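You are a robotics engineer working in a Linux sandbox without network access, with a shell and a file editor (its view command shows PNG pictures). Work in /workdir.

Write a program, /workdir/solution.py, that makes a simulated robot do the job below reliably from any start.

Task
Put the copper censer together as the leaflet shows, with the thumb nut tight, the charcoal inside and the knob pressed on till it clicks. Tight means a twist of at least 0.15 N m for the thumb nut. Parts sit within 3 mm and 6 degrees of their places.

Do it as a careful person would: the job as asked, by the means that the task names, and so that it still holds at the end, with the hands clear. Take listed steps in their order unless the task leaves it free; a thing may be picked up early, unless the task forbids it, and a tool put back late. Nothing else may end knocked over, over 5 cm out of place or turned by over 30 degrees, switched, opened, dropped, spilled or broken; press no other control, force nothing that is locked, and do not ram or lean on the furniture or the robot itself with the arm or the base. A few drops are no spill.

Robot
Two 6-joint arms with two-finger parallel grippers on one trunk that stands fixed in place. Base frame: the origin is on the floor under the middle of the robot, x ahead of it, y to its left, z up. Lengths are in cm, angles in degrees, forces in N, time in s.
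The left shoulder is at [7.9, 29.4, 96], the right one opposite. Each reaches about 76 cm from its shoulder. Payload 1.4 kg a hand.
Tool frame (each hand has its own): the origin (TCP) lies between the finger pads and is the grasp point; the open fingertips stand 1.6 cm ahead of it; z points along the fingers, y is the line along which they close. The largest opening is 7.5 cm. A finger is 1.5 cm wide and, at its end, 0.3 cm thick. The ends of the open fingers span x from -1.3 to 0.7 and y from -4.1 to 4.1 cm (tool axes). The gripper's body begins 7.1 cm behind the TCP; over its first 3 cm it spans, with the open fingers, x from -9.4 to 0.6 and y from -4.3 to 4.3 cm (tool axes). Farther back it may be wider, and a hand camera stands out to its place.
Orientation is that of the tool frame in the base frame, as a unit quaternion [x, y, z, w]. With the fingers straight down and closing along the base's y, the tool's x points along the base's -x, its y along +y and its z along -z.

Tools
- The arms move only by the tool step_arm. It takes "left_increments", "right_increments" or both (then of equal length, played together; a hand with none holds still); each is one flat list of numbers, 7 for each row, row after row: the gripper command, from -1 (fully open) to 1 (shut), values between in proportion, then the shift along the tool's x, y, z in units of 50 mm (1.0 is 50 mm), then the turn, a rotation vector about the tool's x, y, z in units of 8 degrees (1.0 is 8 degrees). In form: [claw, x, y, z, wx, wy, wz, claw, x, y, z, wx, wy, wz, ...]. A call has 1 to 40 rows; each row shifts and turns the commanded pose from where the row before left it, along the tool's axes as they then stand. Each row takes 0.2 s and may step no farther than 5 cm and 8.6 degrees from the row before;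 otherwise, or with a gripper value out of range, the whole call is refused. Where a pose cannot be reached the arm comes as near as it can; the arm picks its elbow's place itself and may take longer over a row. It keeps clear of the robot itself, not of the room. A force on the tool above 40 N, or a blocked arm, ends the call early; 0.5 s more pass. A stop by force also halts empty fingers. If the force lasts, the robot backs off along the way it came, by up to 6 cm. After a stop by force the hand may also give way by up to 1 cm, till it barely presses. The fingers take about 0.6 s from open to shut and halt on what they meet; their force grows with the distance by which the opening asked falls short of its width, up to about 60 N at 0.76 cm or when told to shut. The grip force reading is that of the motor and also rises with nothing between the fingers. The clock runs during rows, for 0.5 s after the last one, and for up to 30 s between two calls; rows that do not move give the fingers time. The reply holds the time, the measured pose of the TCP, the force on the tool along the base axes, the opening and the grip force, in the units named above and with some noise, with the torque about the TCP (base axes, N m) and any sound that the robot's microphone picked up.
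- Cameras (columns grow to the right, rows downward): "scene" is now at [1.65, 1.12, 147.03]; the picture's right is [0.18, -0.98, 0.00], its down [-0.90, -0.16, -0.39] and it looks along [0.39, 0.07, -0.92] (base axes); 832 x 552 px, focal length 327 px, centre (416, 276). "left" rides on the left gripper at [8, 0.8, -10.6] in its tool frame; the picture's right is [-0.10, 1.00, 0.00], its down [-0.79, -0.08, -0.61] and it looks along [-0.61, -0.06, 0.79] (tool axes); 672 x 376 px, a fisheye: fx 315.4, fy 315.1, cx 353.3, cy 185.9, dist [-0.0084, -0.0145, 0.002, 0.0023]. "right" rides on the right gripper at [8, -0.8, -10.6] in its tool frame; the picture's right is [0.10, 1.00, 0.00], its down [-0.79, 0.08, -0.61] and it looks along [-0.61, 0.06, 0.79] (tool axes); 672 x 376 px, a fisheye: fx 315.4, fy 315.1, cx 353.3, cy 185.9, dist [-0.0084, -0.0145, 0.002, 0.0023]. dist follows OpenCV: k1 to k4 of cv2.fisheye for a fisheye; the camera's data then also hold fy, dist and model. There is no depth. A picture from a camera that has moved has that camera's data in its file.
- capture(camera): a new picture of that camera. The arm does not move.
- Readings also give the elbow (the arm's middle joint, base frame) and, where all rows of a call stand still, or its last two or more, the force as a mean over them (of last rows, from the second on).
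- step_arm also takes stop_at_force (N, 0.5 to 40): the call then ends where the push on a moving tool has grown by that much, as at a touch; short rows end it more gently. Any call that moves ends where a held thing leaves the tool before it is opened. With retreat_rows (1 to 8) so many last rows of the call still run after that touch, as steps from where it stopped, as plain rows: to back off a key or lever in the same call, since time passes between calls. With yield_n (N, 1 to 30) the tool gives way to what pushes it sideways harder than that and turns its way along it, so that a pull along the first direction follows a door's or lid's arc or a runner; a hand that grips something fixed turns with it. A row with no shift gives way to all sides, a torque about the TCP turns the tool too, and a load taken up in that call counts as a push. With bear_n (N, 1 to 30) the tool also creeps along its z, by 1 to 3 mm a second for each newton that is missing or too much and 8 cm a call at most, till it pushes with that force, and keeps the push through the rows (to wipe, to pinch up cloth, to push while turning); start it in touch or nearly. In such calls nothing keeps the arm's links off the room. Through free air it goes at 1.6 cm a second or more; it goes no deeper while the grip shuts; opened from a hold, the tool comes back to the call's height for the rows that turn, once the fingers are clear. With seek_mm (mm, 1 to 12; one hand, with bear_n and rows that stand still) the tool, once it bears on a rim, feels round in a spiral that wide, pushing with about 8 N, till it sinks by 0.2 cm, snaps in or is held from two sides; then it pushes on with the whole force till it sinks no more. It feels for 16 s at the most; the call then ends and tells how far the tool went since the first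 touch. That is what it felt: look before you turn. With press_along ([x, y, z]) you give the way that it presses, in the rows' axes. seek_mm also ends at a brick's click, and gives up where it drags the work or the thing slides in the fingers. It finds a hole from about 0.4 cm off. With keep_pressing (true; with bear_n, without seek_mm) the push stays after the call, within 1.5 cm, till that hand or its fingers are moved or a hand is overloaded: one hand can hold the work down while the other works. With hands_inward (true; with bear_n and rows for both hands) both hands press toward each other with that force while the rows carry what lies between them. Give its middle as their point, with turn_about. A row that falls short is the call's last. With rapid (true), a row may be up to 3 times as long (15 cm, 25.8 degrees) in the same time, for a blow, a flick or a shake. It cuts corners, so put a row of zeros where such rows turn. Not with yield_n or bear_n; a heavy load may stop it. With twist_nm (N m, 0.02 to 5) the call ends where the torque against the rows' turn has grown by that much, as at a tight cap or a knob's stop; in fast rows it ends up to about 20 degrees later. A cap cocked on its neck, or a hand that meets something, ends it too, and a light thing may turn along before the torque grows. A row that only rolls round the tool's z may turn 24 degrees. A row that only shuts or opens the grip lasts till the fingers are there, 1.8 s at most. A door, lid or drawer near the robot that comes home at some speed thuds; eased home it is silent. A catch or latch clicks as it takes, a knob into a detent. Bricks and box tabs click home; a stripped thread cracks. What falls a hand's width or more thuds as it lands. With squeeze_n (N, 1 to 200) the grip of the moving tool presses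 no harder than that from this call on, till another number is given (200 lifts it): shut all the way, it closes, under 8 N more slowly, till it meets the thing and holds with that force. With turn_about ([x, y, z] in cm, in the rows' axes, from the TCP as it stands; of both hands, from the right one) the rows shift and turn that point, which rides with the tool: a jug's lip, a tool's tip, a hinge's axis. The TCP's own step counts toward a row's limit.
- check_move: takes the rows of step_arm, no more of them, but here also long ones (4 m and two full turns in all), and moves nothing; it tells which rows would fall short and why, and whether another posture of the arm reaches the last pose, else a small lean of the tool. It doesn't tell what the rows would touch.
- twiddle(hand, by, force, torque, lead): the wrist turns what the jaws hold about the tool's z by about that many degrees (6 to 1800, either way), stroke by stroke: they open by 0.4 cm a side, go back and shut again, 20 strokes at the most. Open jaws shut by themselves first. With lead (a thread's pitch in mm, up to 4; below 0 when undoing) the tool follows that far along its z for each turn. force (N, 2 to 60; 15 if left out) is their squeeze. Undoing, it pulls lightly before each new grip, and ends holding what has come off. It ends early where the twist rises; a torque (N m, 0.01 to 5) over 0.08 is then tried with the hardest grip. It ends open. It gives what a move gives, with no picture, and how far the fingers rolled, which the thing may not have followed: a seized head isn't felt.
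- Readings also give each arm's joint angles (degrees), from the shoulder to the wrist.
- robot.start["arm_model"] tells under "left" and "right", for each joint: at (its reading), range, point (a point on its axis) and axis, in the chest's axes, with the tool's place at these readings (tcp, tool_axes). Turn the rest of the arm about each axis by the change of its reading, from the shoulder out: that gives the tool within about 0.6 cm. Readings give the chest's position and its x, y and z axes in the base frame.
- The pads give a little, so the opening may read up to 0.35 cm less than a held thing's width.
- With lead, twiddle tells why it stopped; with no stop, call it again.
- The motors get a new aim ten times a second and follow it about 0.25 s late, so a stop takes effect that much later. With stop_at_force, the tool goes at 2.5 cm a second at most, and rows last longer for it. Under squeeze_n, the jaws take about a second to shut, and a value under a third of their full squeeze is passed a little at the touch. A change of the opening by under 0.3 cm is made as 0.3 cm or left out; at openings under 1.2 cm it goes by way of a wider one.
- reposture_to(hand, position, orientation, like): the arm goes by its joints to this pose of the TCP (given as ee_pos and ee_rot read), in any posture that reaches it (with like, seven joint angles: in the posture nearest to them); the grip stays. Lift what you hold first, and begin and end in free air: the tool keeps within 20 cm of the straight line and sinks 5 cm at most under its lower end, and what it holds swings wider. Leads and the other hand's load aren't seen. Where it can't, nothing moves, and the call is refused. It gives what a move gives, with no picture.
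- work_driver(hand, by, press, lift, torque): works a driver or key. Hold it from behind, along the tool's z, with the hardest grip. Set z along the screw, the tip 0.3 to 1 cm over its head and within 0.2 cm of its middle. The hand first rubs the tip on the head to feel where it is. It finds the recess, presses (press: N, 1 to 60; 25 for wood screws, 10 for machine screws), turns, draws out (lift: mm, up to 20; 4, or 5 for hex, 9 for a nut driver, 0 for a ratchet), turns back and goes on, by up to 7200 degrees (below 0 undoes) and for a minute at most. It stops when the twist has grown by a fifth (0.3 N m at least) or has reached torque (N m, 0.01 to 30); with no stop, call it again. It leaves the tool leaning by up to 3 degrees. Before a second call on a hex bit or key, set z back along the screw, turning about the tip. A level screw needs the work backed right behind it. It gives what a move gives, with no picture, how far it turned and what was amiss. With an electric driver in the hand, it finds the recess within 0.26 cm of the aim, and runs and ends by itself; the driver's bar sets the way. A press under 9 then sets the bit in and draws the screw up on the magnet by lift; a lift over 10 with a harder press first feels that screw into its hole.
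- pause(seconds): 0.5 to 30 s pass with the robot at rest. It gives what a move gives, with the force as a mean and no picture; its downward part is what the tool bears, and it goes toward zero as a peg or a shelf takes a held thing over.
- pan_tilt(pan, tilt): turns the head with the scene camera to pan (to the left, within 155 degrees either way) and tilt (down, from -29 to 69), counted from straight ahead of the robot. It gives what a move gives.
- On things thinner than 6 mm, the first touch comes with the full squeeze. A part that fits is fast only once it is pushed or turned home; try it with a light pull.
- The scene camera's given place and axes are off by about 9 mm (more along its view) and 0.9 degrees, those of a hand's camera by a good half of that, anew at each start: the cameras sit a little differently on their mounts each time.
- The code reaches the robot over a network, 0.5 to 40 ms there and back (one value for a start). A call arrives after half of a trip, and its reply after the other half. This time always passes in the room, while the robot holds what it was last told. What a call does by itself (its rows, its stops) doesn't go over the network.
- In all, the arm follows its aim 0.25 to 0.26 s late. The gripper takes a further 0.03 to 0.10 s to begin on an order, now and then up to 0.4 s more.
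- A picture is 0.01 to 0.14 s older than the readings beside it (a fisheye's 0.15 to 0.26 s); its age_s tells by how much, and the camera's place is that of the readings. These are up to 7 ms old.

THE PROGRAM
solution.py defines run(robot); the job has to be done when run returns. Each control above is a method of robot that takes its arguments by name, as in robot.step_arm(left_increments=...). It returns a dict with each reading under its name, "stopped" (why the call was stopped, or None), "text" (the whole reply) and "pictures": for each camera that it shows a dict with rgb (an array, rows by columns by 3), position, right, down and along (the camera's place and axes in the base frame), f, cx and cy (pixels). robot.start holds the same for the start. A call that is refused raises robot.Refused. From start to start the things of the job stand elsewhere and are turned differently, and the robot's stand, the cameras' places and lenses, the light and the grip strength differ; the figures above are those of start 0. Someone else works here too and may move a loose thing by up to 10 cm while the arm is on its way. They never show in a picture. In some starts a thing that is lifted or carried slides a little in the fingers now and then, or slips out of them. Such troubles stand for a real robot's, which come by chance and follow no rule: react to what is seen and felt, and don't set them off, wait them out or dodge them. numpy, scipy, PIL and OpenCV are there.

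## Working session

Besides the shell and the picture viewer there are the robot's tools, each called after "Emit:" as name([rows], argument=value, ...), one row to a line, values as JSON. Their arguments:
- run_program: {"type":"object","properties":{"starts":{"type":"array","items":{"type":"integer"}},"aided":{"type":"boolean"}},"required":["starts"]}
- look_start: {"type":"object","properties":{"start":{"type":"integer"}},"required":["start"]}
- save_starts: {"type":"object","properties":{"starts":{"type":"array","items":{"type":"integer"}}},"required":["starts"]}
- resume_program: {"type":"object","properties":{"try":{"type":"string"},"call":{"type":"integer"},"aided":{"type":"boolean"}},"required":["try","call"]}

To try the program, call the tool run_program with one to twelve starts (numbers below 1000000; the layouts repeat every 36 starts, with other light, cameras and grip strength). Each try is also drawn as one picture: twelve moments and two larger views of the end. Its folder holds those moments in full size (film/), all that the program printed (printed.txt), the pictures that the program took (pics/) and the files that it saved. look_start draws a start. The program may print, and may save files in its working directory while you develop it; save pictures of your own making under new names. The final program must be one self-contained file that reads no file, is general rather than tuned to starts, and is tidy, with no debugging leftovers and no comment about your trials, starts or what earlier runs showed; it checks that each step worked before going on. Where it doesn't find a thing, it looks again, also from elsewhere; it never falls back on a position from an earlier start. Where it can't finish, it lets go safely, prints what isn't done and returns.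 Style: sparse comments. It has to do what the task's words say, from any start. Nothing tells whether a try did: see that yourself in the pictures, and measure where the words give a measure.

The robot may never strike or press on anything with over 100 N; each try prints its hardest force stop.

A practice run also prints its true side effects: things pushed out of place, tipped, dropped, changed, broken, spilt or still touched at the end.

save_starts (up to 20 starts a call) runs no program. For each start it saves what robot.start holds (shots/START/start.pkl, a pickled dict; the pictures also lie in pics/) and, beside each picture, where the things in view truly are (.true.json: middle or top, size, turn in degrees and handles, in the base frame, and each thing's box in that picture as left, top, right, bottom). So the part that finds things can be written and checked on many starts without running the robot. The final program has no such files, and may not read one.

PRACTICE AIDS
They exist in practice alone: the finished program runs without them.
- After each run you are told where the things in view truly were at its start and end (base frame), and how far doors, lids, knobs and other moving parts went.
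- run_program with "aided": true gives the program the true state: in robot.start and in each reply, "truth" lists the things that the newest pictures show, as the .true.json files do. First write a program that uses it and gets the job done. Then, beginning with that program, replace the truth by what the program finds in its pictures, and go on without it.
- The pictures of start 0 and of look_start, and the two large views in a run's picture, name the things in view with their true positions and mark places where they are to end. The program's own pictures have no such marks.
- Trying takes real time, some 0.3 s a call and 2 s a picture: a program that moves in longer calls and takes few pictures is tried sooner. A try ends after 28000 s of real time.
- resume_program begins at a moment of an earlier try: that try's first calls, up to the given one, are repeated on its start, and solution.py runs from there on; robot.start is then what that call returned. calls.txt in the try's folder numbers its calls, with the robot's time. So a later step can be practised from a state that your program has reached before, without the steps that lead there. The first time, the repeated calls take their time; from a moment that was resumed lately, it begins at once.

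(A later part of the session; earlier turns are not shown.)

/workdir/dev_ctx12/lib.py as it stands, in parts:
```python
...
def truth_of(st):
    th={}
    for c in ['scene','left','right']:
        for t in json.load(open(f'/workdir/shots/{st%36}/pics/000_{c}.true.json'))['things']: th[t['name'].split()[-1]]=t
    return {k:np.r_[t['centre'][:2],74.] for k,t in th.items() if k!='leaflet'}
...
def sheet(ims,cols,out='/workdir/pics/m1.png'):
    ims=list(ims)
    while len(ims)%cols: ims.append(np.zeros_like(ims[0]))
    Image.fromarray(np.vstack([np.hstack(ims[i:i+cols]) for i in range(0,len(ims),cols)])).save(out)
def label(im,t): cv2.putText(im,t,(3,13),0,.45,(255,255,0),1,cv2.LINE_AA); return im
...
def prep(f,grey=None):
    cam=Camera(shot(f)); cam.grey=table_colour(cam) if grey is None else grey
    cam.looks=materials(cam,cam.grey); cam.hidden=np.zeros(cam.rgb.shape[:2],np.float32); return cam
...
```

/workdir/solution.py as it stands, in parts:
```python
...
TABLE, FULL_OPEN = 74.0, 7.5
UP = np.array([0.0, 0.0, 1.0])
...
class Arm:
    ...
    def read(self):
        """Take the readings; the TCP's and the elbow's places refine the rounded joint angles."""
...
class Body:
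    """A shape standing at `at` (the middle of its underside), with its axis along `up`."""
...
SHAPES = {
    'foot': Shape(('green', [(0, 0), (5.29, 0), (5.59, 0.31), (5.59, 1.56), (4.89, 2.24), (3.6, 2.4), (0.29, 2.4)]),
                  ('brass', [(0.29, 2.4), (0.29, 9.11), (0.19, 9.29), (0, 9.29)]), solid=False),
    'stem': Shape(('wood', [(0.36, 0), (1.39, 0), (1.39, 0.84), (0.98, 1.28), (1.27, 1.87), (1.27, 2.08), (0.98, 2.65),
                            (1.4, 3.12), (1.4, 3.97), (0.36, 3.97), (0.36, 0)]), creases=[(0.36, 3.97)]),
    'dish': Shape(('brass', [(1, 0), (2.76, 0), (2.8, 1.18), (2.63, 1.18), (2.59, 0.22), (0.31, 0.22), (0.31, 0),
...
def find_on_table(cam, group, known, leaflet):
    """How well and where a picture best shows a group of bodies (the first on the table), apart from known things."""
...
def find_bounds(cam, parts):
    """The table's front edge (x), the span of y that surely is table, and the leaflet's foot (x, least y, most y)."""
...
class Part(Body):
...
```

View /workdir/pics/m2.png

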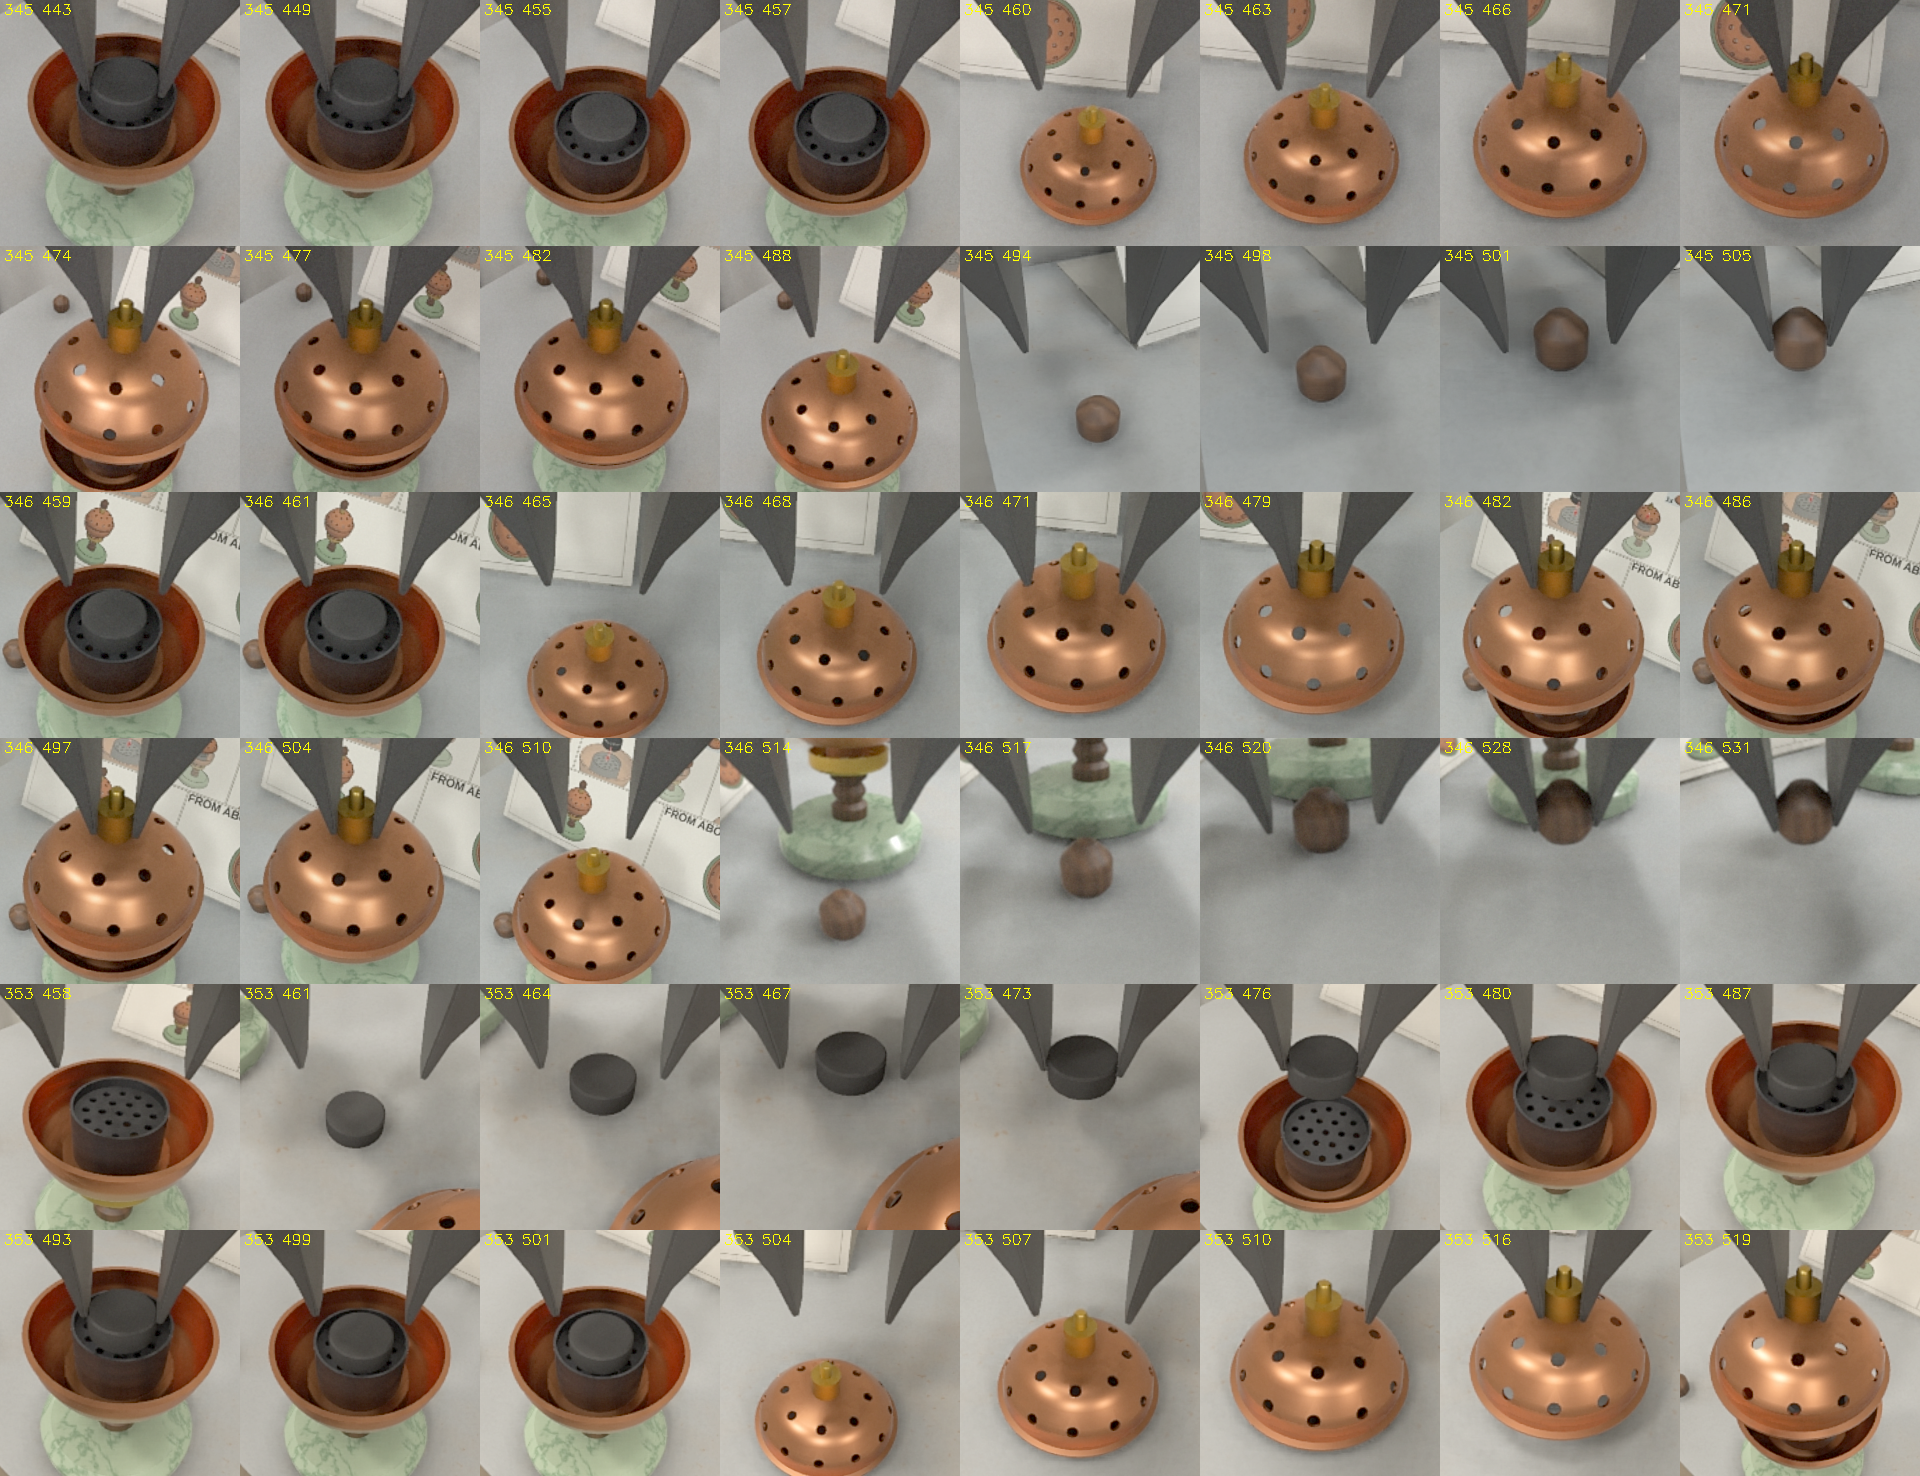

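View /workdir/pics/m1.png

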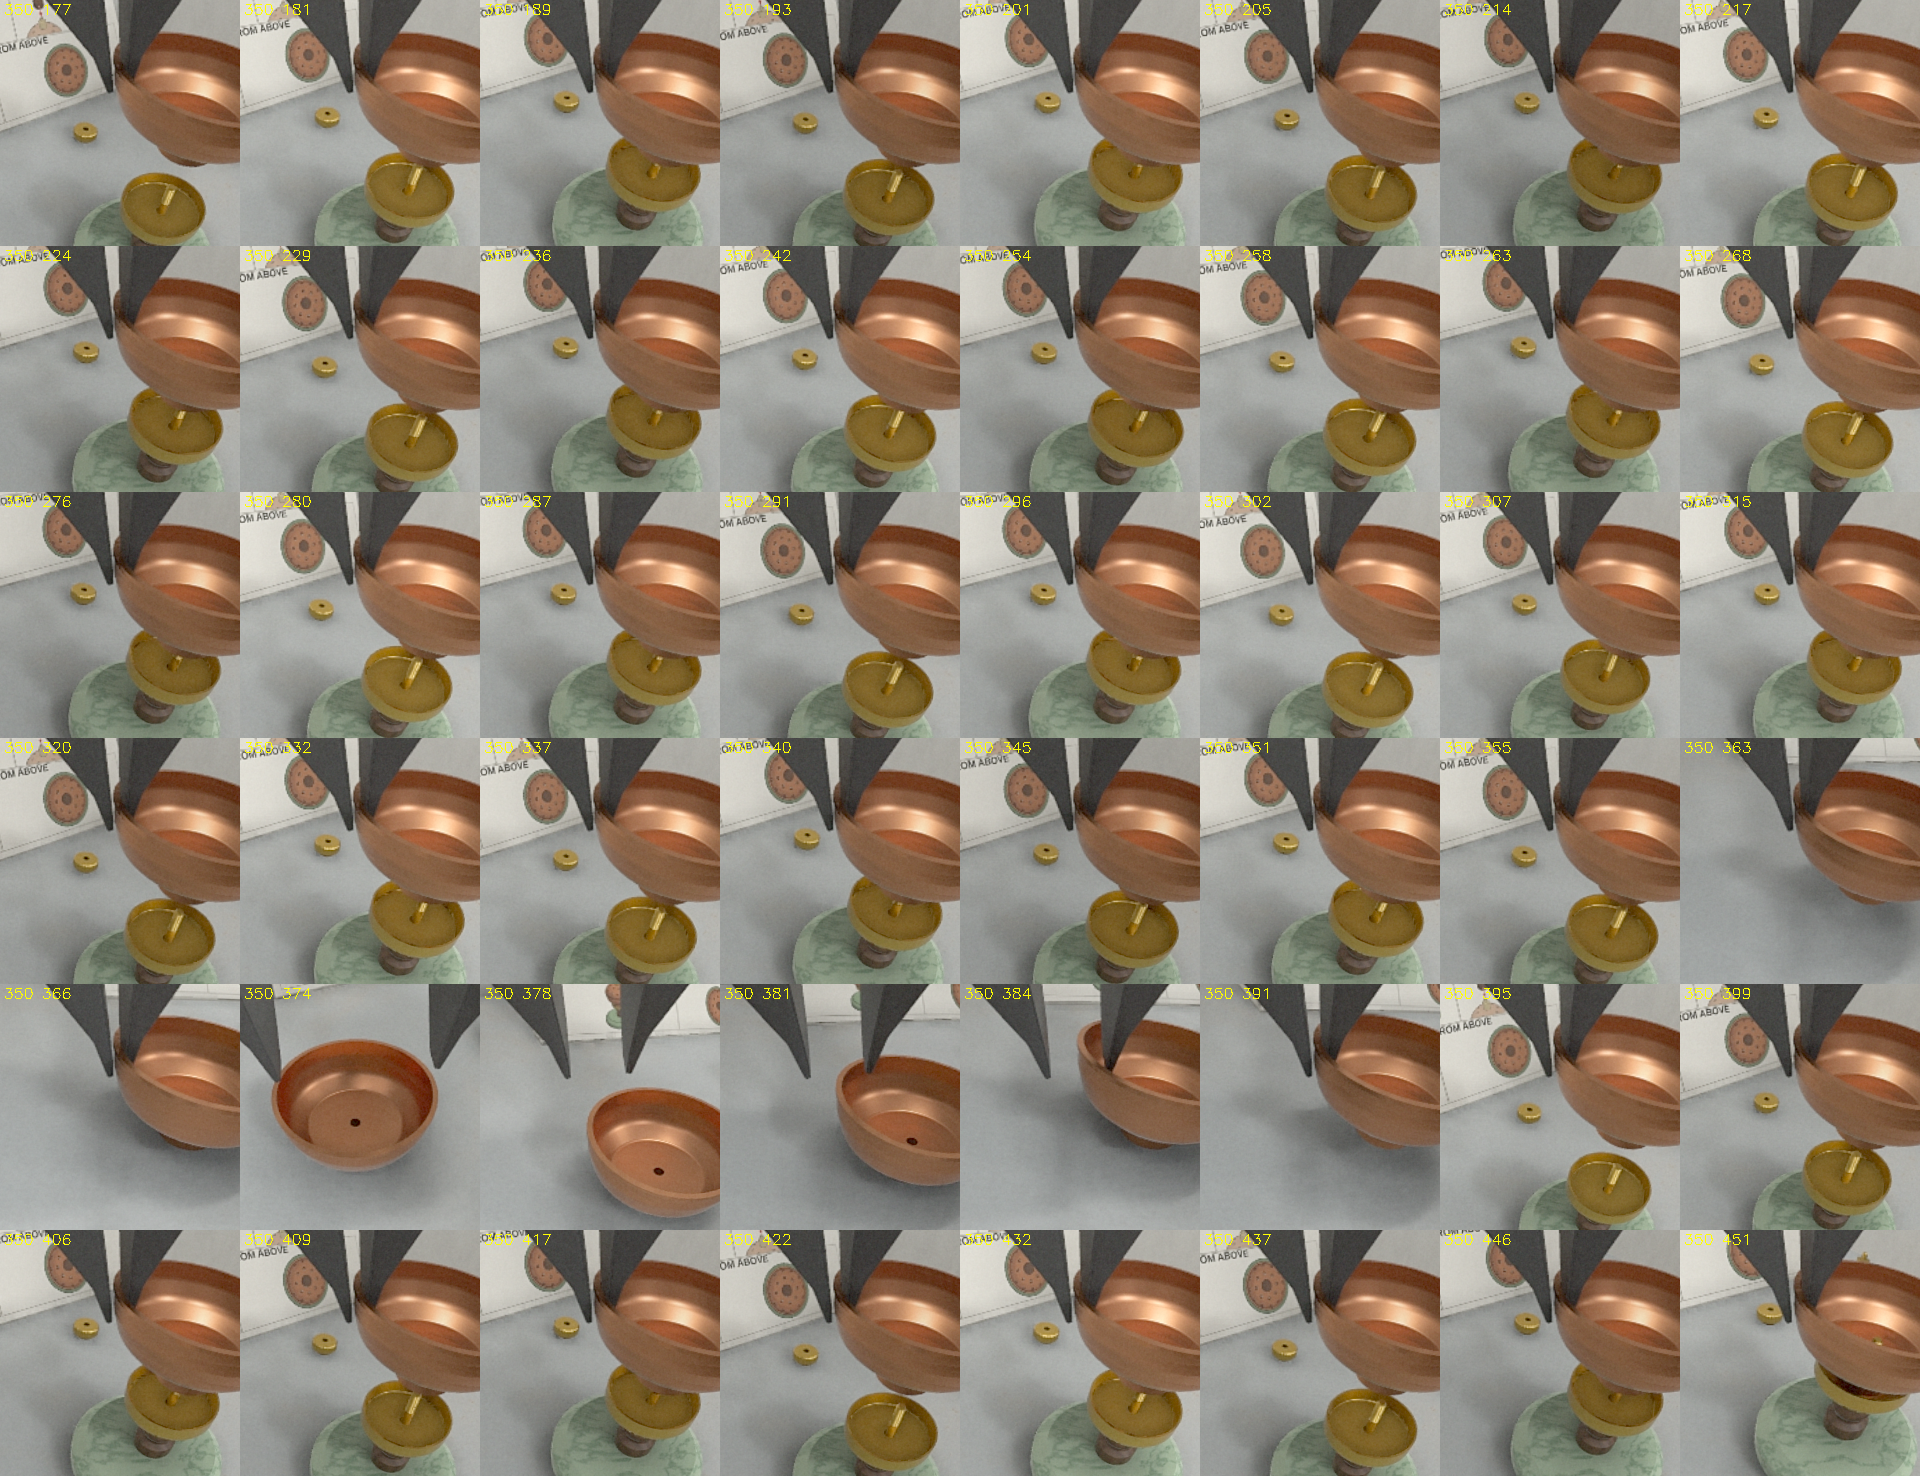

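Emit:
run_program(starts=[356,357,358,359,360,361,362,363,364,365,366,367])

```text
start 356: the program ran to its end; ended at 945 s after 500 calls; force stops 0; side effects: none; picture: runs/052_start356/film.png
truly, at the start (base frame, cm): onyx censer foot middle [49.3, -2.3, 78.7], turned -26.0 degrees; turned stem middle [37.2, 25.1, 76.0], turned -97.0 degrees; brass ash dish middle [40.1, 10.9, 74.6], turned -162.0 degrees; copper bowl middle [57.2, 16.6, 76.5], turned -3.0 degrees; iron fire pan middle [41.2, -20.0, 75.6], turned 174.0 degrees; charcoal disc middle [51.2, -19.5, 74.6], turned -118.0 degrees; pierced lid middle [55.8, -30.7, 77.2], turned -43.0 degrees; thumb nut middle [34.1, -22.6, 74.7], turned -8.0 degrees; wooden knob middle [48.6, 15.1, 75.2], turned -136.0 degrees
truly, at the end (base frame, cm): onyx censer foot middle [40.4, -2.7, 78.7], turned -72.0 degrees; copper bowl middle [40.4, -2.6, 83.2], turned -82.0 degrees; iron fire pan middle [40.4, -2.7, 84.1], turned -165.0 degrees; charcoal disc middle [40.3, -2.8, 85.8], turned -93.0 degrees; pierced lid middle [40.5, -2.7, 88.3], turned -6.0 degrees; wooden knob middle [40.5, -2.7, 91.9], turned -160.0 degrees
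Looking again: the bowl is not where it was.
The censer is put together.

start 357: the program ran to its end; ended at 1271 s after 725 calls; force stops 0; side effects: none; picture: runs/052_start357/film.png
truly, at the start (base frame, cm): onyx censer foot middle [47.2, 9.0, 78.7], turned -63.0 degrees; turned stem middle [59.1, 2.0, 76.0], turned 124.0 degrees; brass ash dish middle [41.9, 29.2, 74.6], turned -97.0 degrees; copper bowl middle [60.2, 28.7, 76.5], turned -114.0 degrees; iron fire pan middle [57.6, -25.1, 75.6], turned 125.0 degrees; charcoal disc middle [60.0, -6.2, 74.6], turned -135.0 degrees; pierced lid middle [49.0, -7.7, 77.2], turned 160.0 degrees; thumb nut middle [58.7, 10.8, 74.7], turned 112.0 degrees; wooden knob middle [45.7, 22.7, 75.2], turned -170.0 degrees
truly, at the end (base frame, cm): onyx censer foot middle [44.1, 6.3, 78.7], turned 60.0 degrees; turned stem middle [44.2, 6.3, 78.4], turned -100.0 degrees; copper bowl middle [44.1, 6.3, 83.2], turned -19.0 degrees; iron fire pan middle [44.3, 6.3, 84.1], turned 170.0 degrees; charcoal disc middle [44.2, 6.4, 85.8], turned -144.0 degrees; pierced lid middle [44.2, 6.3, 88.3], turned 175.0 degrees; wooden knob middle [44.2, 6.3, 91.9], turned 166.0 degrees
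Looking again: the charcoal does not come to the middle.
The censer is put together.

start 358: the program ran to its end; ended at 897 s after 478 calls; force stops 0; side effects: none; picture: runs/052_start358/film.png
truly, at the start (base frame, cm): onyx censer foot middle [44.4, -10.3, 78.7], turned 5.0 degrees; turned stem middle [62.4, 18.6, 76.0], turned 83.0 degrees; brass ash dish middle [53.3, 21.5, 74.6], turned -6.0 degrees; copper bowl middle [58.5, 3.0, 76.5], turned 26.0 degrees; iron fire pan middle [59.1, -30.5, 75.6], turned 92.0 degrees; charcoal disc middle [44.0, -34.4, 74.6], turned -137.0 degrees; pierced lid middle [48.4, -23.2, 77.2], turned 4.0 degrees; thumb nut middle [42.4, 8.1, 74.7], turned 47.0 degrees; wooden knob middle [45.2, 1.4, 75.2], turned -180.0 degrees
truly, at the end (base frame, cm): onyx censer foot middle [45.0, -10.5, 78.7], turned 139.0 degrees; turned stem middle [45.0, -10.4, 78.4], turned -177.0 degrees; brass ash dish middle [45.0, -10.4, 81.0], turned 91.0 degrees; copper bowl middle [45.0, -10.4, 83.2], turned 149.0 degrees; pierced lid middle [45.1, -10.4, 88.3], turned 21.0 degrees; thumb nut middle [45.0, -10.5, 83.2], turned 152.0 degrees; wooden knob middle [45.1, -10.4, 91.9], turned 166.0 degrees
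Looking again: the thumb nut is not where it was.
The censer is put together.

start 359: the program ran to its end; ended at 897 s after 482 calls; force stops 0; side effects: none; picture: runs/052_start359/film.png
truly, at the start (base frame, cm): onyx censer foot middle [48.9, 6.9, 78.7], turned -2.0 degrees; turned stem middle [30.4, 32.6, 76.0], turned -103.0 degrees; brass ash dish middle [34.0, 19.8, 74.6], turned 95.0 degrees; copper bowl middle [40.0, 31.3, 76.5], turned 12.0 degrees; iron fire pan middle [51.0, -21.0, 75.6], turned -107.0 degrees; charcoal disc middle [42.5, -24.6, 74.6], turned 108.0 degrees; pierced lid middle [45.2, -10.5, 77.2], turned 98.0 degrees; thumb nut middle [31.7, -12.3, 74.7], turned -36.0 degrees; wooden knob middle [42.4, 19.0, 75.2], turned 63.0 degrees; leaflet middle [66.6, 3.3, 87.3], turned -90.0 degrees
truly, at the end (base frame, cm): onyx censer foot middle [39.0, -0.5, 78.7], turned 130.0 degrees; copper bowl middle [39.0, -0.5, 83.2], turned 113.0 degrees; iron fire pan middle [39.1, -0.4, 84.1], turned -77.0 degrees; charcoal disc middle [39.0, -0.5, 85.8], turned 141.0 degrees; pierced lid middle [39.0, -0.4, 88.3], turned 112.0 degrees; wooden knob middle [39.0, -0.4, 91.9], turned 35.0 degrees
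The censer is put together.

start 360: the program ran to its end; ended at 991 s after 550 calls; force stops 0; side effects: none; picture: runs/052_start360/film.png
truly, at the start (base frame, cm): onyx censer foot middle [55.6, 14.9, 78.7], turned 86.0 degrees; turned stem middle [44.8, 19.5, 76.0], turned -1.0 degrees; brass ash dish middle [36.1, 17.7, 74.6], turned 154.0 degrees; copper bowl middle [45.1, 30.5, 76.5], turned 70.0 degrees; iron fire pan middle [39.6, -17.7, 75.6], turned 86.0 degrees; charcoal disc middle [35.7, -3.3, 74.6], turned 47.0 degrees; pierced lid middle [52.1, -9.7, 77.2], turned -58.0 degrees; thumb nut middle [40.6, -11.6, 74.7], turned -116.0 degrees; wooden knob middle [39.8, 5.0, 75.2], turned 122.0 degrees; leaflet middle [74.5, 7.3, 87.3], turned -91.0 degrees
truly, at the end (base frame, cm): onyx censer foot middle [43.9, 8.4, 78.7], turned -163.0 degrees; turned stem middle [43.9, 8.4, 78.4], turned 108.0 degrees; copper bowl middle [43.9, 8.5, 83.2], turned 162.0 degrees; iron fire pan middle [43.8, 8.5, 84.1], turned 111.0 degrees; charcoal disc middle [43.8, 8.4, 85.8], turned 66.0 degrees; pierced lid middle [43.9, 8.6, 88.3], turned -36.0 degrees; wooden knob middle [43.9, 8.6, 91.9], turned 128.0 degrees
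The censer is put together.

start 361: the program ran to its end; ended at 892 s after 486 calls; force stops 0; side effects: none; picture: runs/052_start361/film.png
truly, at the start (base frame, cm): onyx censer foot middle [47.8, 1.7, 78.7], turned -133.0 degrees; turned stem middle [35.6, 10.2, 76.0], turned -147.0 degrees; brass ash dish middle [39.8, 26.3, 74.6], turned -175.0 degrees; copper bowl middle [49.9, 18.0, 76.5], turned 3.0 degrees; iron fire pan middle [39.6, -17.8, 75.6], turned 17.0 degrees; charcoal disc middle [58.7, -10.5, 74.6], turned 128.0 degrees; pierced lid middle [61.9, -27.8, 77.2], turned 167.0 degrees; thumb nut middle [48.6, -10.8, 74.7], turned 46.0 degrees; wooden knob middle [36.4, 20.2, 75.2], turned 100.0 degrees
truly, at the end (base frame, cm): onyx censer foot middle [41.2, 3.6, 78.7], turned -14.0 degrees; turned stem middle [41.2, 3.6, 78.4], turned -28.0 degrees; copper bowl middle [41.2, 3.6, 83.2], turned 96.0 degrees; iron fire pan middle [41.3, 3.7, 84.1], turned 39.0 degrees; charcoal disc middle [41.4, 3.6, 85.8], turned 151.0 degrees; pierced lid middle [41.2, 3.7, 88.3], turned -152.0 degrees; wooden knob middle [41.2, 3.7, 91.9], turned 81.0 degrees
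The censer is put together.

start 362: the program ran to its end; ended at 1091 s after 628 calls; force stops 0; side effects: none; picture: runs/052_start362/film.png
truly, at the start (base frame, cm): onyx censer foot middle [48.2, -11.9, 78.7], turned 51.0 degrees; turned stem middle [53.5, 9.9, 76.0], turned 176.0 degrees; brass ash dish middle [36.4, 22.3, 74.6], turned -167.0 degrees; copper bowl middle [49.0, 21.4, 76.5], turned -156.0 degrees; iron fire pan middle [36.0, -33.2, 75.6], turned -20.0 degrees; charcoal disc middle [36.3, -16.2, 74.6], turned -68.0 degrees; pierced lid middle [51.8, -31.0, 77.2], turned -161.0 degrees; thumb nut middle [34.3, 12.8, 74.7], turned -27.0 degrees; wooden knob middle [45.7, 2.3, 75.2], turned -45.0 degrees
truly, at the end (base frame, cm): onyx censer foot middle [47.9, -12.6, 78.7], turned -154.0 degrees; turned stem middle [47.9, -12.6, 78.4], turned -74.0 degrees; brass ash dish middle [47.9, -12.6, 81.0], turned -65.0 degrees; copper bowl middle [47.9, -12.6, 83.2], turned -57.0 degrees; iron fire pan middle [47.8, -12.7, 84.1], turned 8.0 degrees; charcoal disc middle [47.7, -12.7, 85.8], turned -70.0 degrees; pierced lid middle [47.9, -12.6, 88.3], turned -122.0 degrees; thumb nut middle [47.9, -12.6, 83.2], turned 57.0 degrees; wooden knob middle [47.9, -12.6, 91.9], turned -61.0 degrees
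Looking again: the lid slipped out of the fingers.
The censer is put together.

start 363: the program ran to its end; ended at 915 s after 483 calls; force stops 0; side effects: none; picture: runs/052_start363/film.png
truly, at the start (base frame, cm): onyx censer foot middle [36.1, -10.6, 78.7], turned -33.0 degrees; turned stem middle [32.2, 4.8, 76.0], turned 16.0 degrees; brass ash dish middle [34.1, 18.5, 74.6], turned 113.0 degrees; copper bowl middle [51.1, -4.7, 76.5], turned 179.0 degrees; iron fire pan middle [30.3, -26.3, 75.6], turned -91.0 degrees; charcoal disc middle [56.6, -30.5, 74.6], turned 24.0 degrees; pierced lid middle [31.5, -36.9, 77.2], turned 177.0 degrees; thumb nut middle [41.9, 12.6, 74.7], turned 119.0 degrees; wooden knob middle [53.5, 6.0, 75.2], turned 177.0 degrees; leaflet middle [67.7, -0.2, 87.3], turned -91.0 degrees
truly, at the end (base frame, cm): onyx censer foot middle [36.5, -3.0, 78.7], turned 95.0 degrees; copper bowl middle [36.5, -3.0, 83.2], turned -54.0 degrees; iron fire pan middle [36.5, -2.9, 84.1], turned -101.0 degrees; charcoal disc middle [36.5, -2.9, 85.8], turned 67.0 degrees; pierced lid middle [36.5, -3.0, 88.3], turned -113.0 degrees; wooden knob middle [36.5, -3.0, 91.9], turned 156.0 degrees
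The censer is put together.

start 364: the program ran to its end; ended at 1047 s after 418 calls; force stops 0; side effects: none; picture: runs/052_start364/film.png
truly, at the start (base frame, cm): onyx censer foot middle [54.3, 2.7, 78.7], turned 172.0 degrees; turned stem middle [38.9, 24.7, 76.0], turned 72.0 degrees; brass ash dish middle [42.4, 13.0, 74.6], turned -45.0 degrees; copper bowl middle [52.1, 31.0, 76.5], turned -42.0 degrees; iron fire pan middle [36.9, -12.9, 75.6], turned -149.0 degrees; charcoal disc middle [37.8, 2.9, 74.6], turned -87.0 degrees; pierced lid middle [48.9, -14.8, 77.2], turned 85.0 degrees; thumb nut middle [58.0, -29.7, 74.7], turned 32.0 degrees; wooden knob middle [51.3, 13.8, 75.2], turned -55.0 degrees; leaflet middle [72.7, 0.0, 87.3], turned -88.0 degrees
truly, at the end (base frame, cm): onyx censer foot middle [39.9, 1.9, 78.7], turned 162.0 degrees; turned stem middle [39.9, 1.8, 78.4], turned 35.0 degrees; copper bowl middle [39.9, 1.8, 83.2], turned -82.0 degrees; iron fire pan middle [36.9, -12.9, 75.6], turned -149.0 degrees; charcoal disc middle [38.1, -23.2, 74.6], turned -122.0 degrees; pierced lid middle [48.9, -14.8, 77.2], turned 85.0 degrees; thumb nut middle [64.9, -26.6, 74.7], turned 26.0 degrees; wooden knob middle [51.3, 13.8, 75.2], turned -55.0 degrees
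Looking again: the thumb nut is not where it was.
Looking again: the thumb nut is not where it was.
Looking again: the thumb nut is not where it was.
Looking again: the thumb nut is not where it was.
Looking again: the thumb nut is not where it was.
Looking again: the thumb nut is not where it was.
Looking again: the thumb nut is not where it was.
Looking again: the thumb nut is not where it was.
Looking again: the thumb nut is not where it was.
Stopped: the thumb nut is not where it was.
Not done: screw the thumb nut on tight; stand the fire pan in the bowl; lay the charcoal on the pan; put the lid on; press the knob on.

start 365: the program ran to its end; ended at 919 s after 414 calls; force stops 0; side effects: censer coal on the floor; picture: runs/052_start365/film.png
truly, at the start (base frame, cm): onyx censer foot middle [52.0, -3.7, 78.7], turned -25.0 degrees; turned stem middle [53.7, 12.3, 76.0], turned 73.0 degrees; brass ash dish middle [37.8, 16.8, 74.6], turned 8.0 degrees; copper bowl middle [57.0, 22.9, 76.5], turned -151.0 degrees; iron fire pan middle [56.6, -31.0, 75.6], turned 55.0 degrees; charcoal disc middle [40.7, -32.7, 74.6], turned -111.0 degrees; pierced lid middle [46.1, -21.3, 77.2], turned -88.0 degrees; thumb nut middle [35.4, -3.4, 74.7], turned -102.0 degrees; wooden knob middle [36.0, 8.6, 75.2], turned -144.0 degrees; leaflet middle [72.0, -8.4, 87.3], turned -90.0 degrees
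truly, at the end (base frame, cm): onyx censer foot middle [40.5, -4.5, 78.7], turned -19.0 degrees; brass ash dish middle [40.5, -4.5, 81.0], turned -17.0 degrees; copper bowl middle [50.4, -11.7, 76.5], turned 79.0 degrees; iron fire pan middle [56.6, -31.0, 75.6], turned 55.0 degrees; pierced lid middle [46.6, -21.9, 77.2], turned -89.0 degrees; thumb nut middle [34.7, -25.9, 74.7], turned -129.0 degrees; wooden knob middle [36.0, 8.6, 75.2], turned -144.0 degrees
Looking again: the bowl slipped out of the fingers.
Looking again: the right arm has no clear way to [ 33. -27.  87.].
Looking again: the right arm has no clear way to [ 33. -27.  87.].
Looking again: the right arm has no clear way to [ 33. -27.  87.].
Looking again: the right arm has no clear way to [ 33. -27.  87.].
Looking again: the charcoal is not where it was.
Looking again: the charcoal is not where it was.
Looking again: the charcoal is not where it was.
Looking again: the charcoal is not where it was.
Stopped: the charcoal is not where it was.
Not done: put the bowl on the rod; screw the thumb nut on tight; stand the fire pan in the bowl; lay the charcoal on the pan; put the lid on; press the knob on.

start 366: the program ran to its end; ended at 995 s after 529 calls; force stops 0; side effects: none; picture: runs/052_start366/film.png
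truly, at the start (base frame, cm): onyx censer foot middle [50.1, -5.1, 78.7], turned -104.0 degrees; turned stem middle [48.4, 13.4, 76.0], turned -133.0 degrees; brass ash dish middle [42.6, 23.4, 74.6], turned 171.0 degrees; copper bowl middle [63.2, 22.2, 76.5], turned -176.0 degrees; iron fire pan middle [39.7, -22.4, 75.6], turned 150.0 degrees; charcoal disc middle [49.1, -35.8, 74.6], turned 26.0 degrees; pierced lid middle [53.8, -21.3, 77.2], turned -90.0 degrees; thumb nut middle [44.8, 7.3, 74.7], turned -31.0 degrees; wooden knob middle [39.6, 2.3, 75.2], turned 10.0 degrees; leaflet middle [73.0, -6.7, 87.3], turned -90.0 degrees
truly, at the end (base frame, cm): onyx censer foot middle [43.4, -10.0, 78.7], turned 20.0 degrees; turned stem middle [43.4, -10.0, 78.4], turned -30.0 degrees; brass ash dish middle [43.4, -10.0, 81.0], turned -102.0 degrees; copper bowl middle [43.4, -10.0, 83.2], turned -95.0 degrees; pierced lid middle [43.4, -10.0, 88.3], turned -72.0 degrees; wooden knob middle [43.4, -10.0, 91.9], turned -9.0 degrees
Looking again: the knob is not where it was.
The censer is put together.

start 367: the program ran to its end; ended at 1283 s after 724 calls; force stops 0; side effects: none; picture: runs/052_start367/film.png
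truly, at the start (base frame, cm): onyx censer foot middle [56.4, -22.4, 78.7], turned -162.0 degrees; turned stem middle [45.3, 4.9, 76.0], turned 86.0 degrees; brass ash dish middle [46.7, 20.2, 74.6], turned 101.0 degrees; copper bowl middle [62.3, 6.2, 76.5], turned -88.0 degrees; iron fire pan middle [65.1, -3.7, 75.6], turned 3.0 degrees; charcoal disc middle [54.3, -38.7, 74.6], turned 136.0 degrees; pierced lid middle [49.1, -5.2, 77.2], turned 107.0 degrees; thumb nut middle [48.5, 11.6, 74.7], turned -19.0 degrees; wooden knob middle [56.2, 16.1, 75.2], turned -5.0 degrees
truly, at the end (base frame, cm): onyx censer foot middle [50.1, -15.8, 78.7], turned -32.0 degrees; turned stem middle [50.1, -15.8, 78.4], turned -177.0 degrees; brass ash dish middle [50.1, -15.8, 81.0], turned -180.0 degrees; copper bowl middle [50.1, -15.8, 83.2], turned -9.0 degrees; pierced lid middle [50.1, -15.7, 88.3], turned 95.0 degrees; wooden knob middle [50.1, -15.7, 91.9], turned -45.0 degrees
The censer is put together.
```

View /workdir/runs/052_start364/film.png

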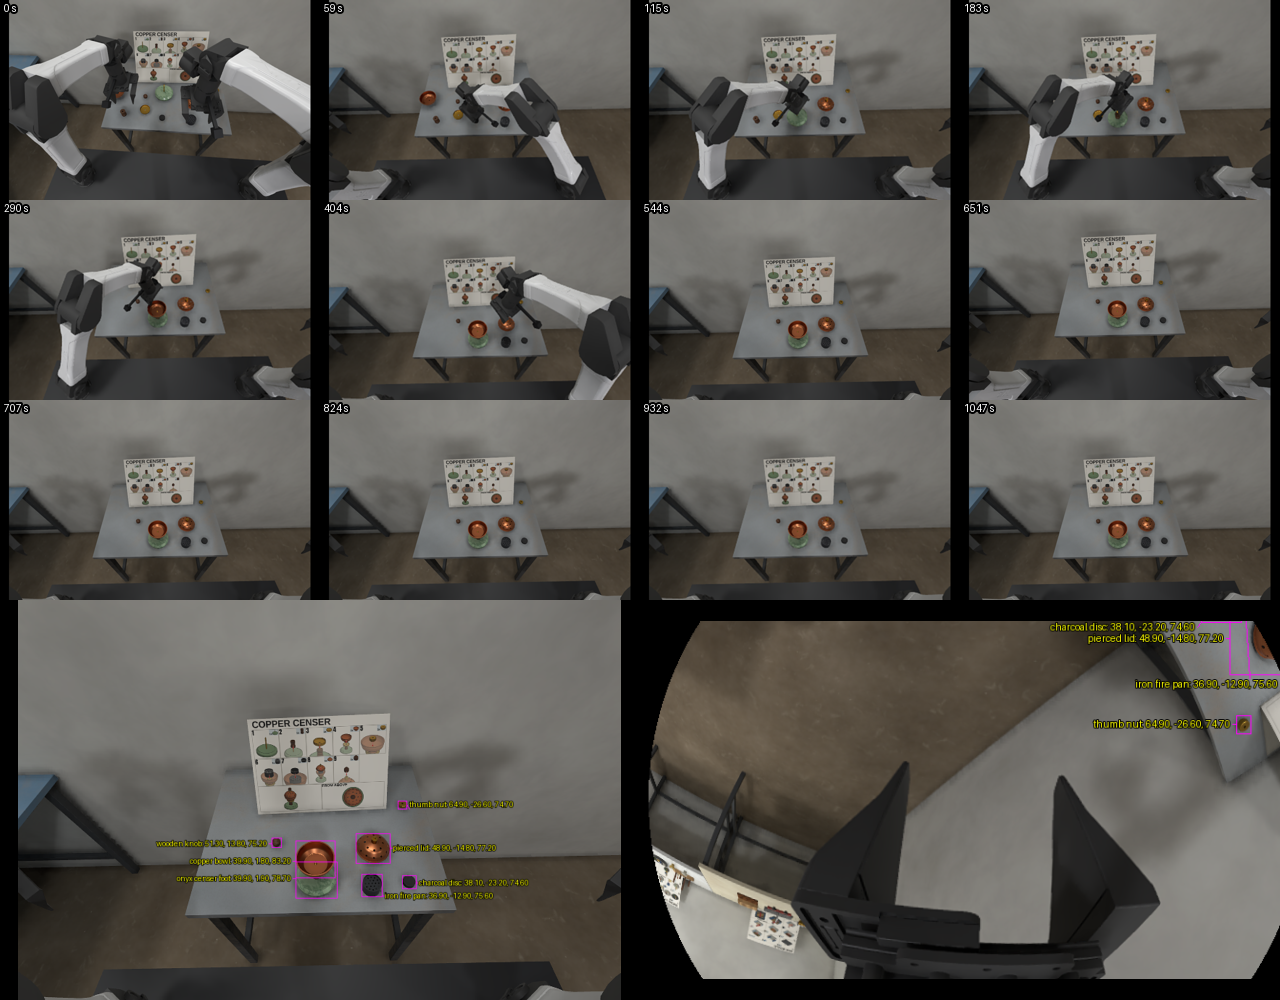

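View /workdir/runs/052_start365/film.png

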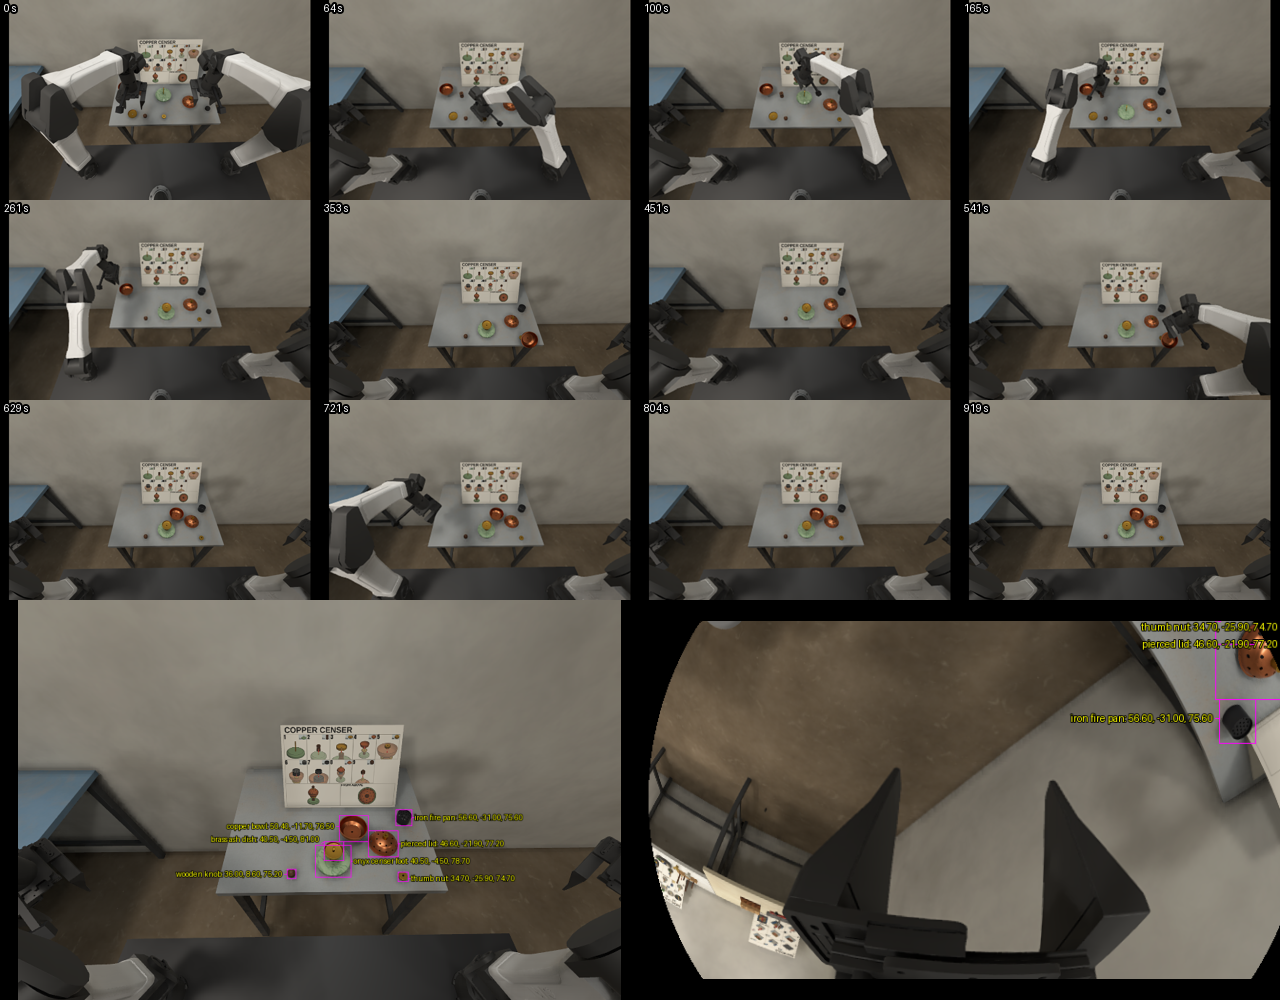

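```bash
cd /workdir; ls runs/052_start364/pics | grep png | tr '\n' ' '; echo; ls runs/052_start365/pics | grep png | tr '\n' ' '; sed -n 1,72p dev/lib.py
```

```text
000_left.png 000_right.png 000_scene.png 005_scene.png 009_left.png 015_right.png 019_right.png 022_right.png 026_right.png 031_right.png 035_right.png 038_right.png 046_right.png 051_left.png 054_left.png 058_left.png 067_left.png 071_left.png 075_left.png 085_left.png 088_left.png 092_left.png 095_left.png 102_left.png 107_left.png 110_left.png 116_left.png 125_left.png 132_left.png 135_left.png 139_left.png 142_left.png 148_left.png 151_left.png 154_left.png 162_left.png 169_left.png 175_left.png 179_left.png 182_left.png 186_left.png 190_left.png 194_left.png 197_left.png 206_left.png 214_left.png 221_left.png 226_right.png 233_scene.png 235_scene.png 239_left.png 244_right.png 252_scene.png 254_scene.png 257_left.png 262_right.png 267_left.png 273_right.png 278_left.png 283_right.png 286_right.png 294_scene.png 296_scene.png 299_left.png 307_scene.png 309_scene.png 312_left.png 316_right.png 321_left.png 325_right.png 329_left.png 334_right.png 337_right.png 345_scene.png 347_scene.png 350_left.png 355_right.png 362_scene.png 364_scene.png 367_left.png 371_right.png 375_left.png 381_right.png 385_left.png 389_right.png 394_right.png 401_scene.png 403_scene.png 406_left.png 410_right.png 418_scene.png 420_scene.png 423_left.png 427_right.png 431_left.png 435_right.png 440_left.png 444_right.png 447_right.png 455_scene.png 457_scene.png 461_left.png 
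000_left.png 000_right.png 000_scene.png 006_scene.png 010_left.png 016_right.png 020_right.png 023_right.png 028_right.png 034_right.png 038_right.png 046_right.png 055_right.png 059_right.png 062_right.png 066_right.png 076_right.png 080_right.png 088_right.png 096_right.png 101_left.png 105_left.png 108_left.png 113_left.png 117_left.png 121_left.png 131_left.png 136_left.png 142_left.png 146_left.png 149_left.png 152_left.png 157_left.png 160_left.png 163_left.png 169_left.png 176_left.png 183_left.png 187_left.png 190_left.png 193_left.png 201_left.png 210_scene.png 212_scene.png 215_left.png 220_right.png 223_right.png 231_scene.png 233_scene.png 236_left.png 241_right.png 244_right.png 252_scene.png 254_scene.png 257_left.png 262_right.png 265_right.png 273_scene.png 275_scene.png 278_left.png 283_right.png 286_right.png 293_scene.png 295_scene.png 298_left.png 302_right.png 306_right.png 309_right.png 312_right.png 316_right.png 321_right.png 326_right.png 329_right.png 338_right.png 341_right.png 346_left.png 353_scene.png 355_scene.png 358_left.png 362_right.png 367_left.png 374_scene.png 376_scene.png 379_left.png 383_right.png 389_left.png 392_left.png 395_left.png 402_scene.png 404_scene.png 407_left.png 411_right.png 415_left.png 420_right.png 427_scene.png 429_scene.png 432_left.png 436_right.png 440_left.png 446_right.png 450_left.png 454_left.png import os, sys, json, glob, pickle
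from PIL import Image
for _f in ('motion','vision','shapes','sight','fingers','survey','seats','bench','plan'):
    if os.path.exists(f'/workdir/dev/{_f}.py'): exec(compile(open(f'/workdir/dev/{_f}.py').read(), _f+'.py', 'exec'))
np.set_printoptions(precision=2, suppress=True, linewidth=170)
def shot(f):
    s=json.load(open(f[:-4]+'.json')); s['rgb']=np.array(Image.open(f).convert('RGB')); return s
def truth_of(st):
    th={}
    for c in ['scene','left','right']:
        for t in json.load(open(f'/workdir/shots/{st%36}/pics/000_{c}.true.json'))['things']: th[t['name'].split()[-1]]=t
    return {k:np.r_[t['centre'][:2],74.] for k,t in th.items() if k!='leaflet'}
def zoom(cam,bodies,size=330,pad=8,rot=True,gamma=.7,pts=None,box=None):
    O=[b.outline(cam,[o for o in bodies if o is not b]) for b in bodies]
    uv=np.vstack([o[1] for o in O]+[np.zeros((0,2))])
    if box is None:
        if not len(uv): return np.zeros((size,size,3),np.uint8)
        c=(uv.min(0)+uv.max(0))/2; h=(uv.max(0)-uv.min(0)).max()/2+pad
    else: c,h=np.array(box[:2]),box[2]
    s=size/2/h*(-1 if rot and cam.dist is not None else 1)
    M=np.array([[s,0,size/2-s*c[0]],[0,s,size/2-s*c[1]]])
    im=(255*(np.clip(cv2.warpAffine(cam.rgb,M,(size,size),flags=cv2.INTER_CUBIC),0,255)/255)**gamma).astype(np.uint8)
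    for P,col in ((uv,(0,255,255)),(pts,(255,0,0))):
        if P is not None:
            for p in P@M[:,:2].T+M[:,2]: cv2.circle(im,tuple(int(v*16) for v in p),14,col,-1,cv2.LINE_AA,4)
    return im
def sheet(ims,cols,out='/workdir/pics/m1.png'):
    ims=list(ims)
    while len(ims)%cols: ims.append(np.zeros_like(ims[0]))
    Image.fromarray(np.vstack([np.hstack(ims[i:i+cols]) for i in range(0,len(ims),cols)])).save(out)
def label(im,t): cv2.putText(im,t,(3,13),0,.45,(255,255,0),1,cv2.LINE_AA); return im
def shots(run):
    log=pickle.load(open(f'/workdir/runs/{run}/log.pkl','rb'))
    fs=sorted((f for f in glob.glob(f'/workdir/runs/{run}/pics/*.png') if '/000_' not in f),key=lambda f:int(f.split('/')[-1].split('_')[0]))
    L=[l for l in log if isinstance(l,dict) and l['control']=='capture']
    assert len(fs)==len(L),(len(fs),len(L))
    for f,l in zip(fs,L):
        l['file']=f; l['cam']=l['args']['camera']
        l['T']={t['name'].split()[-1]:np.r_[t['centre'][:2],t['foot_top_z'][0]] for t in l['reply'].get('truth',[]) if t['name']!='leaflet'}
    return L
CAL=[f'008_start{i}' for i in (3,7,10,17,25,31)]
def prep(f,grey=None):
    cam=Camera(shot(f)); cam.grey=table_colour(cam) if grey is None else grey
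    cam.looks=materials(cam,cam.grey); cam.hidden=np.zeros(cam.rgb.shape[:2],np.float32); return cam
def trust(offset, weight, reach): return weight / (1 + (offset / (0.22 * reach)) ** 2) ** 2
def camfit(cam,B,sched=(8,6,4,3,2,2)):
    '''true camera pose from bodies at their true places'''
    for reach in sched:
        H=np.diag([1/9]*3+[1/.1**2]*3); g=np.zeros(6); n=0;ss=0
        for b in B:
            X,nr,off,w,_=match(cam,b,[o for o in B if o is not b],reach)
            if len(X)<5: continue
            G=pull(cam,X,nr); J=-np.c_[G,np.cross(X-cam.at,G)]; w=trust(off,w,reach)
            H+=J.T@(J*w[:,None]); g+=J.T@(w*off); n+=w.sum(); ss+=(w*off**2).sum()
        d=np.linalg.solve(H,g); cam.at=cam.at+d[:3]; cam.R=turn(d[3:])@cam.R
    return n,(ss/max(n,1))**.5,np.sqrt(np.diag(np.linalg.inv(H)))*.5
def camstart(cam,B):
    P=[];U=[];W=[]
    for b in B:
        m=b.point(b.shape.height/2); far=np.linalg.norm(m-cam.at)
        if not cam.sees(cam.project(m),10): continue
        sc,nb=search(cam,b,.6+.1*far,scales=(.93,1,1.07))
        if sc>.5: P.append(m);U.append(cam.project(nb.point(b.shape.height/2)));W.append(sc)
    if not P: return 0
    from scipy.optimize import least_squares
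    at,R=cam.at.copy(),cam.R.copy(); P=np.array(P);U=np.array(U)
    def f(x):
        cam.at=at+x[:3]; cam.R=turn(x[3:])@R
        return np.r_[(cam.project(P)-U).ravel()/2,x[:3]/1.0,x[3:]/.06]
    f(least_squares(f,np.zeros(6),loss='soft_l1').x); return len(P)
def dbg(*a): pass
def dbg_look(*a): pass
```

```bash
cd /workdir; cmp solution.py final_v2.py && echo same; cat > dev/t60.py <<'E'
exec(open('/workdir/dev/lib.py').read())
d='/workdir/runs/052_start364/pics/'
cam=prep(d+'005_scene.png'); T=truth_of(364)
parts=[Part(n,a) for n,a in T.items()]
b=find_bounds(cam,parts); print('bounds',b)
for f in ('233_scene','235_scene'):
    cam=prep(d+f+'.png')
    for lf in (b[2],None):
        print(f,lf is not None,find_on_table(cam,[Body(SHAPES['nut'],TABLE*UP)],[],lf))
ims=[]
for f in ('226_right','244_right','262_right','273_right','283_right','286_right'):
    im=np.array(Image.open(d+f+'.png').convert('RGB'))[::-1,::-1].copy(); ims.append(label(im,f))
sheet(ims,3)
E
python3 dev/t60.py
```

```text
same
bounds (np.float64(31.5), (np.float64(-31.07), np.float64(35.84)), (np.float64(62.0), np.float64(-24.07), np.float64(23.93)))
233_scene True (0.55, None)
233_scene False (np.float64(0.8922269344329834), array([ 64.58, -26.83,  74.  ]))
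235_scene True (0.55, None)
235_scene False (np.float64(0.9099255204200745), array([ 64.46, -27.1 ,  74.  ]))
```

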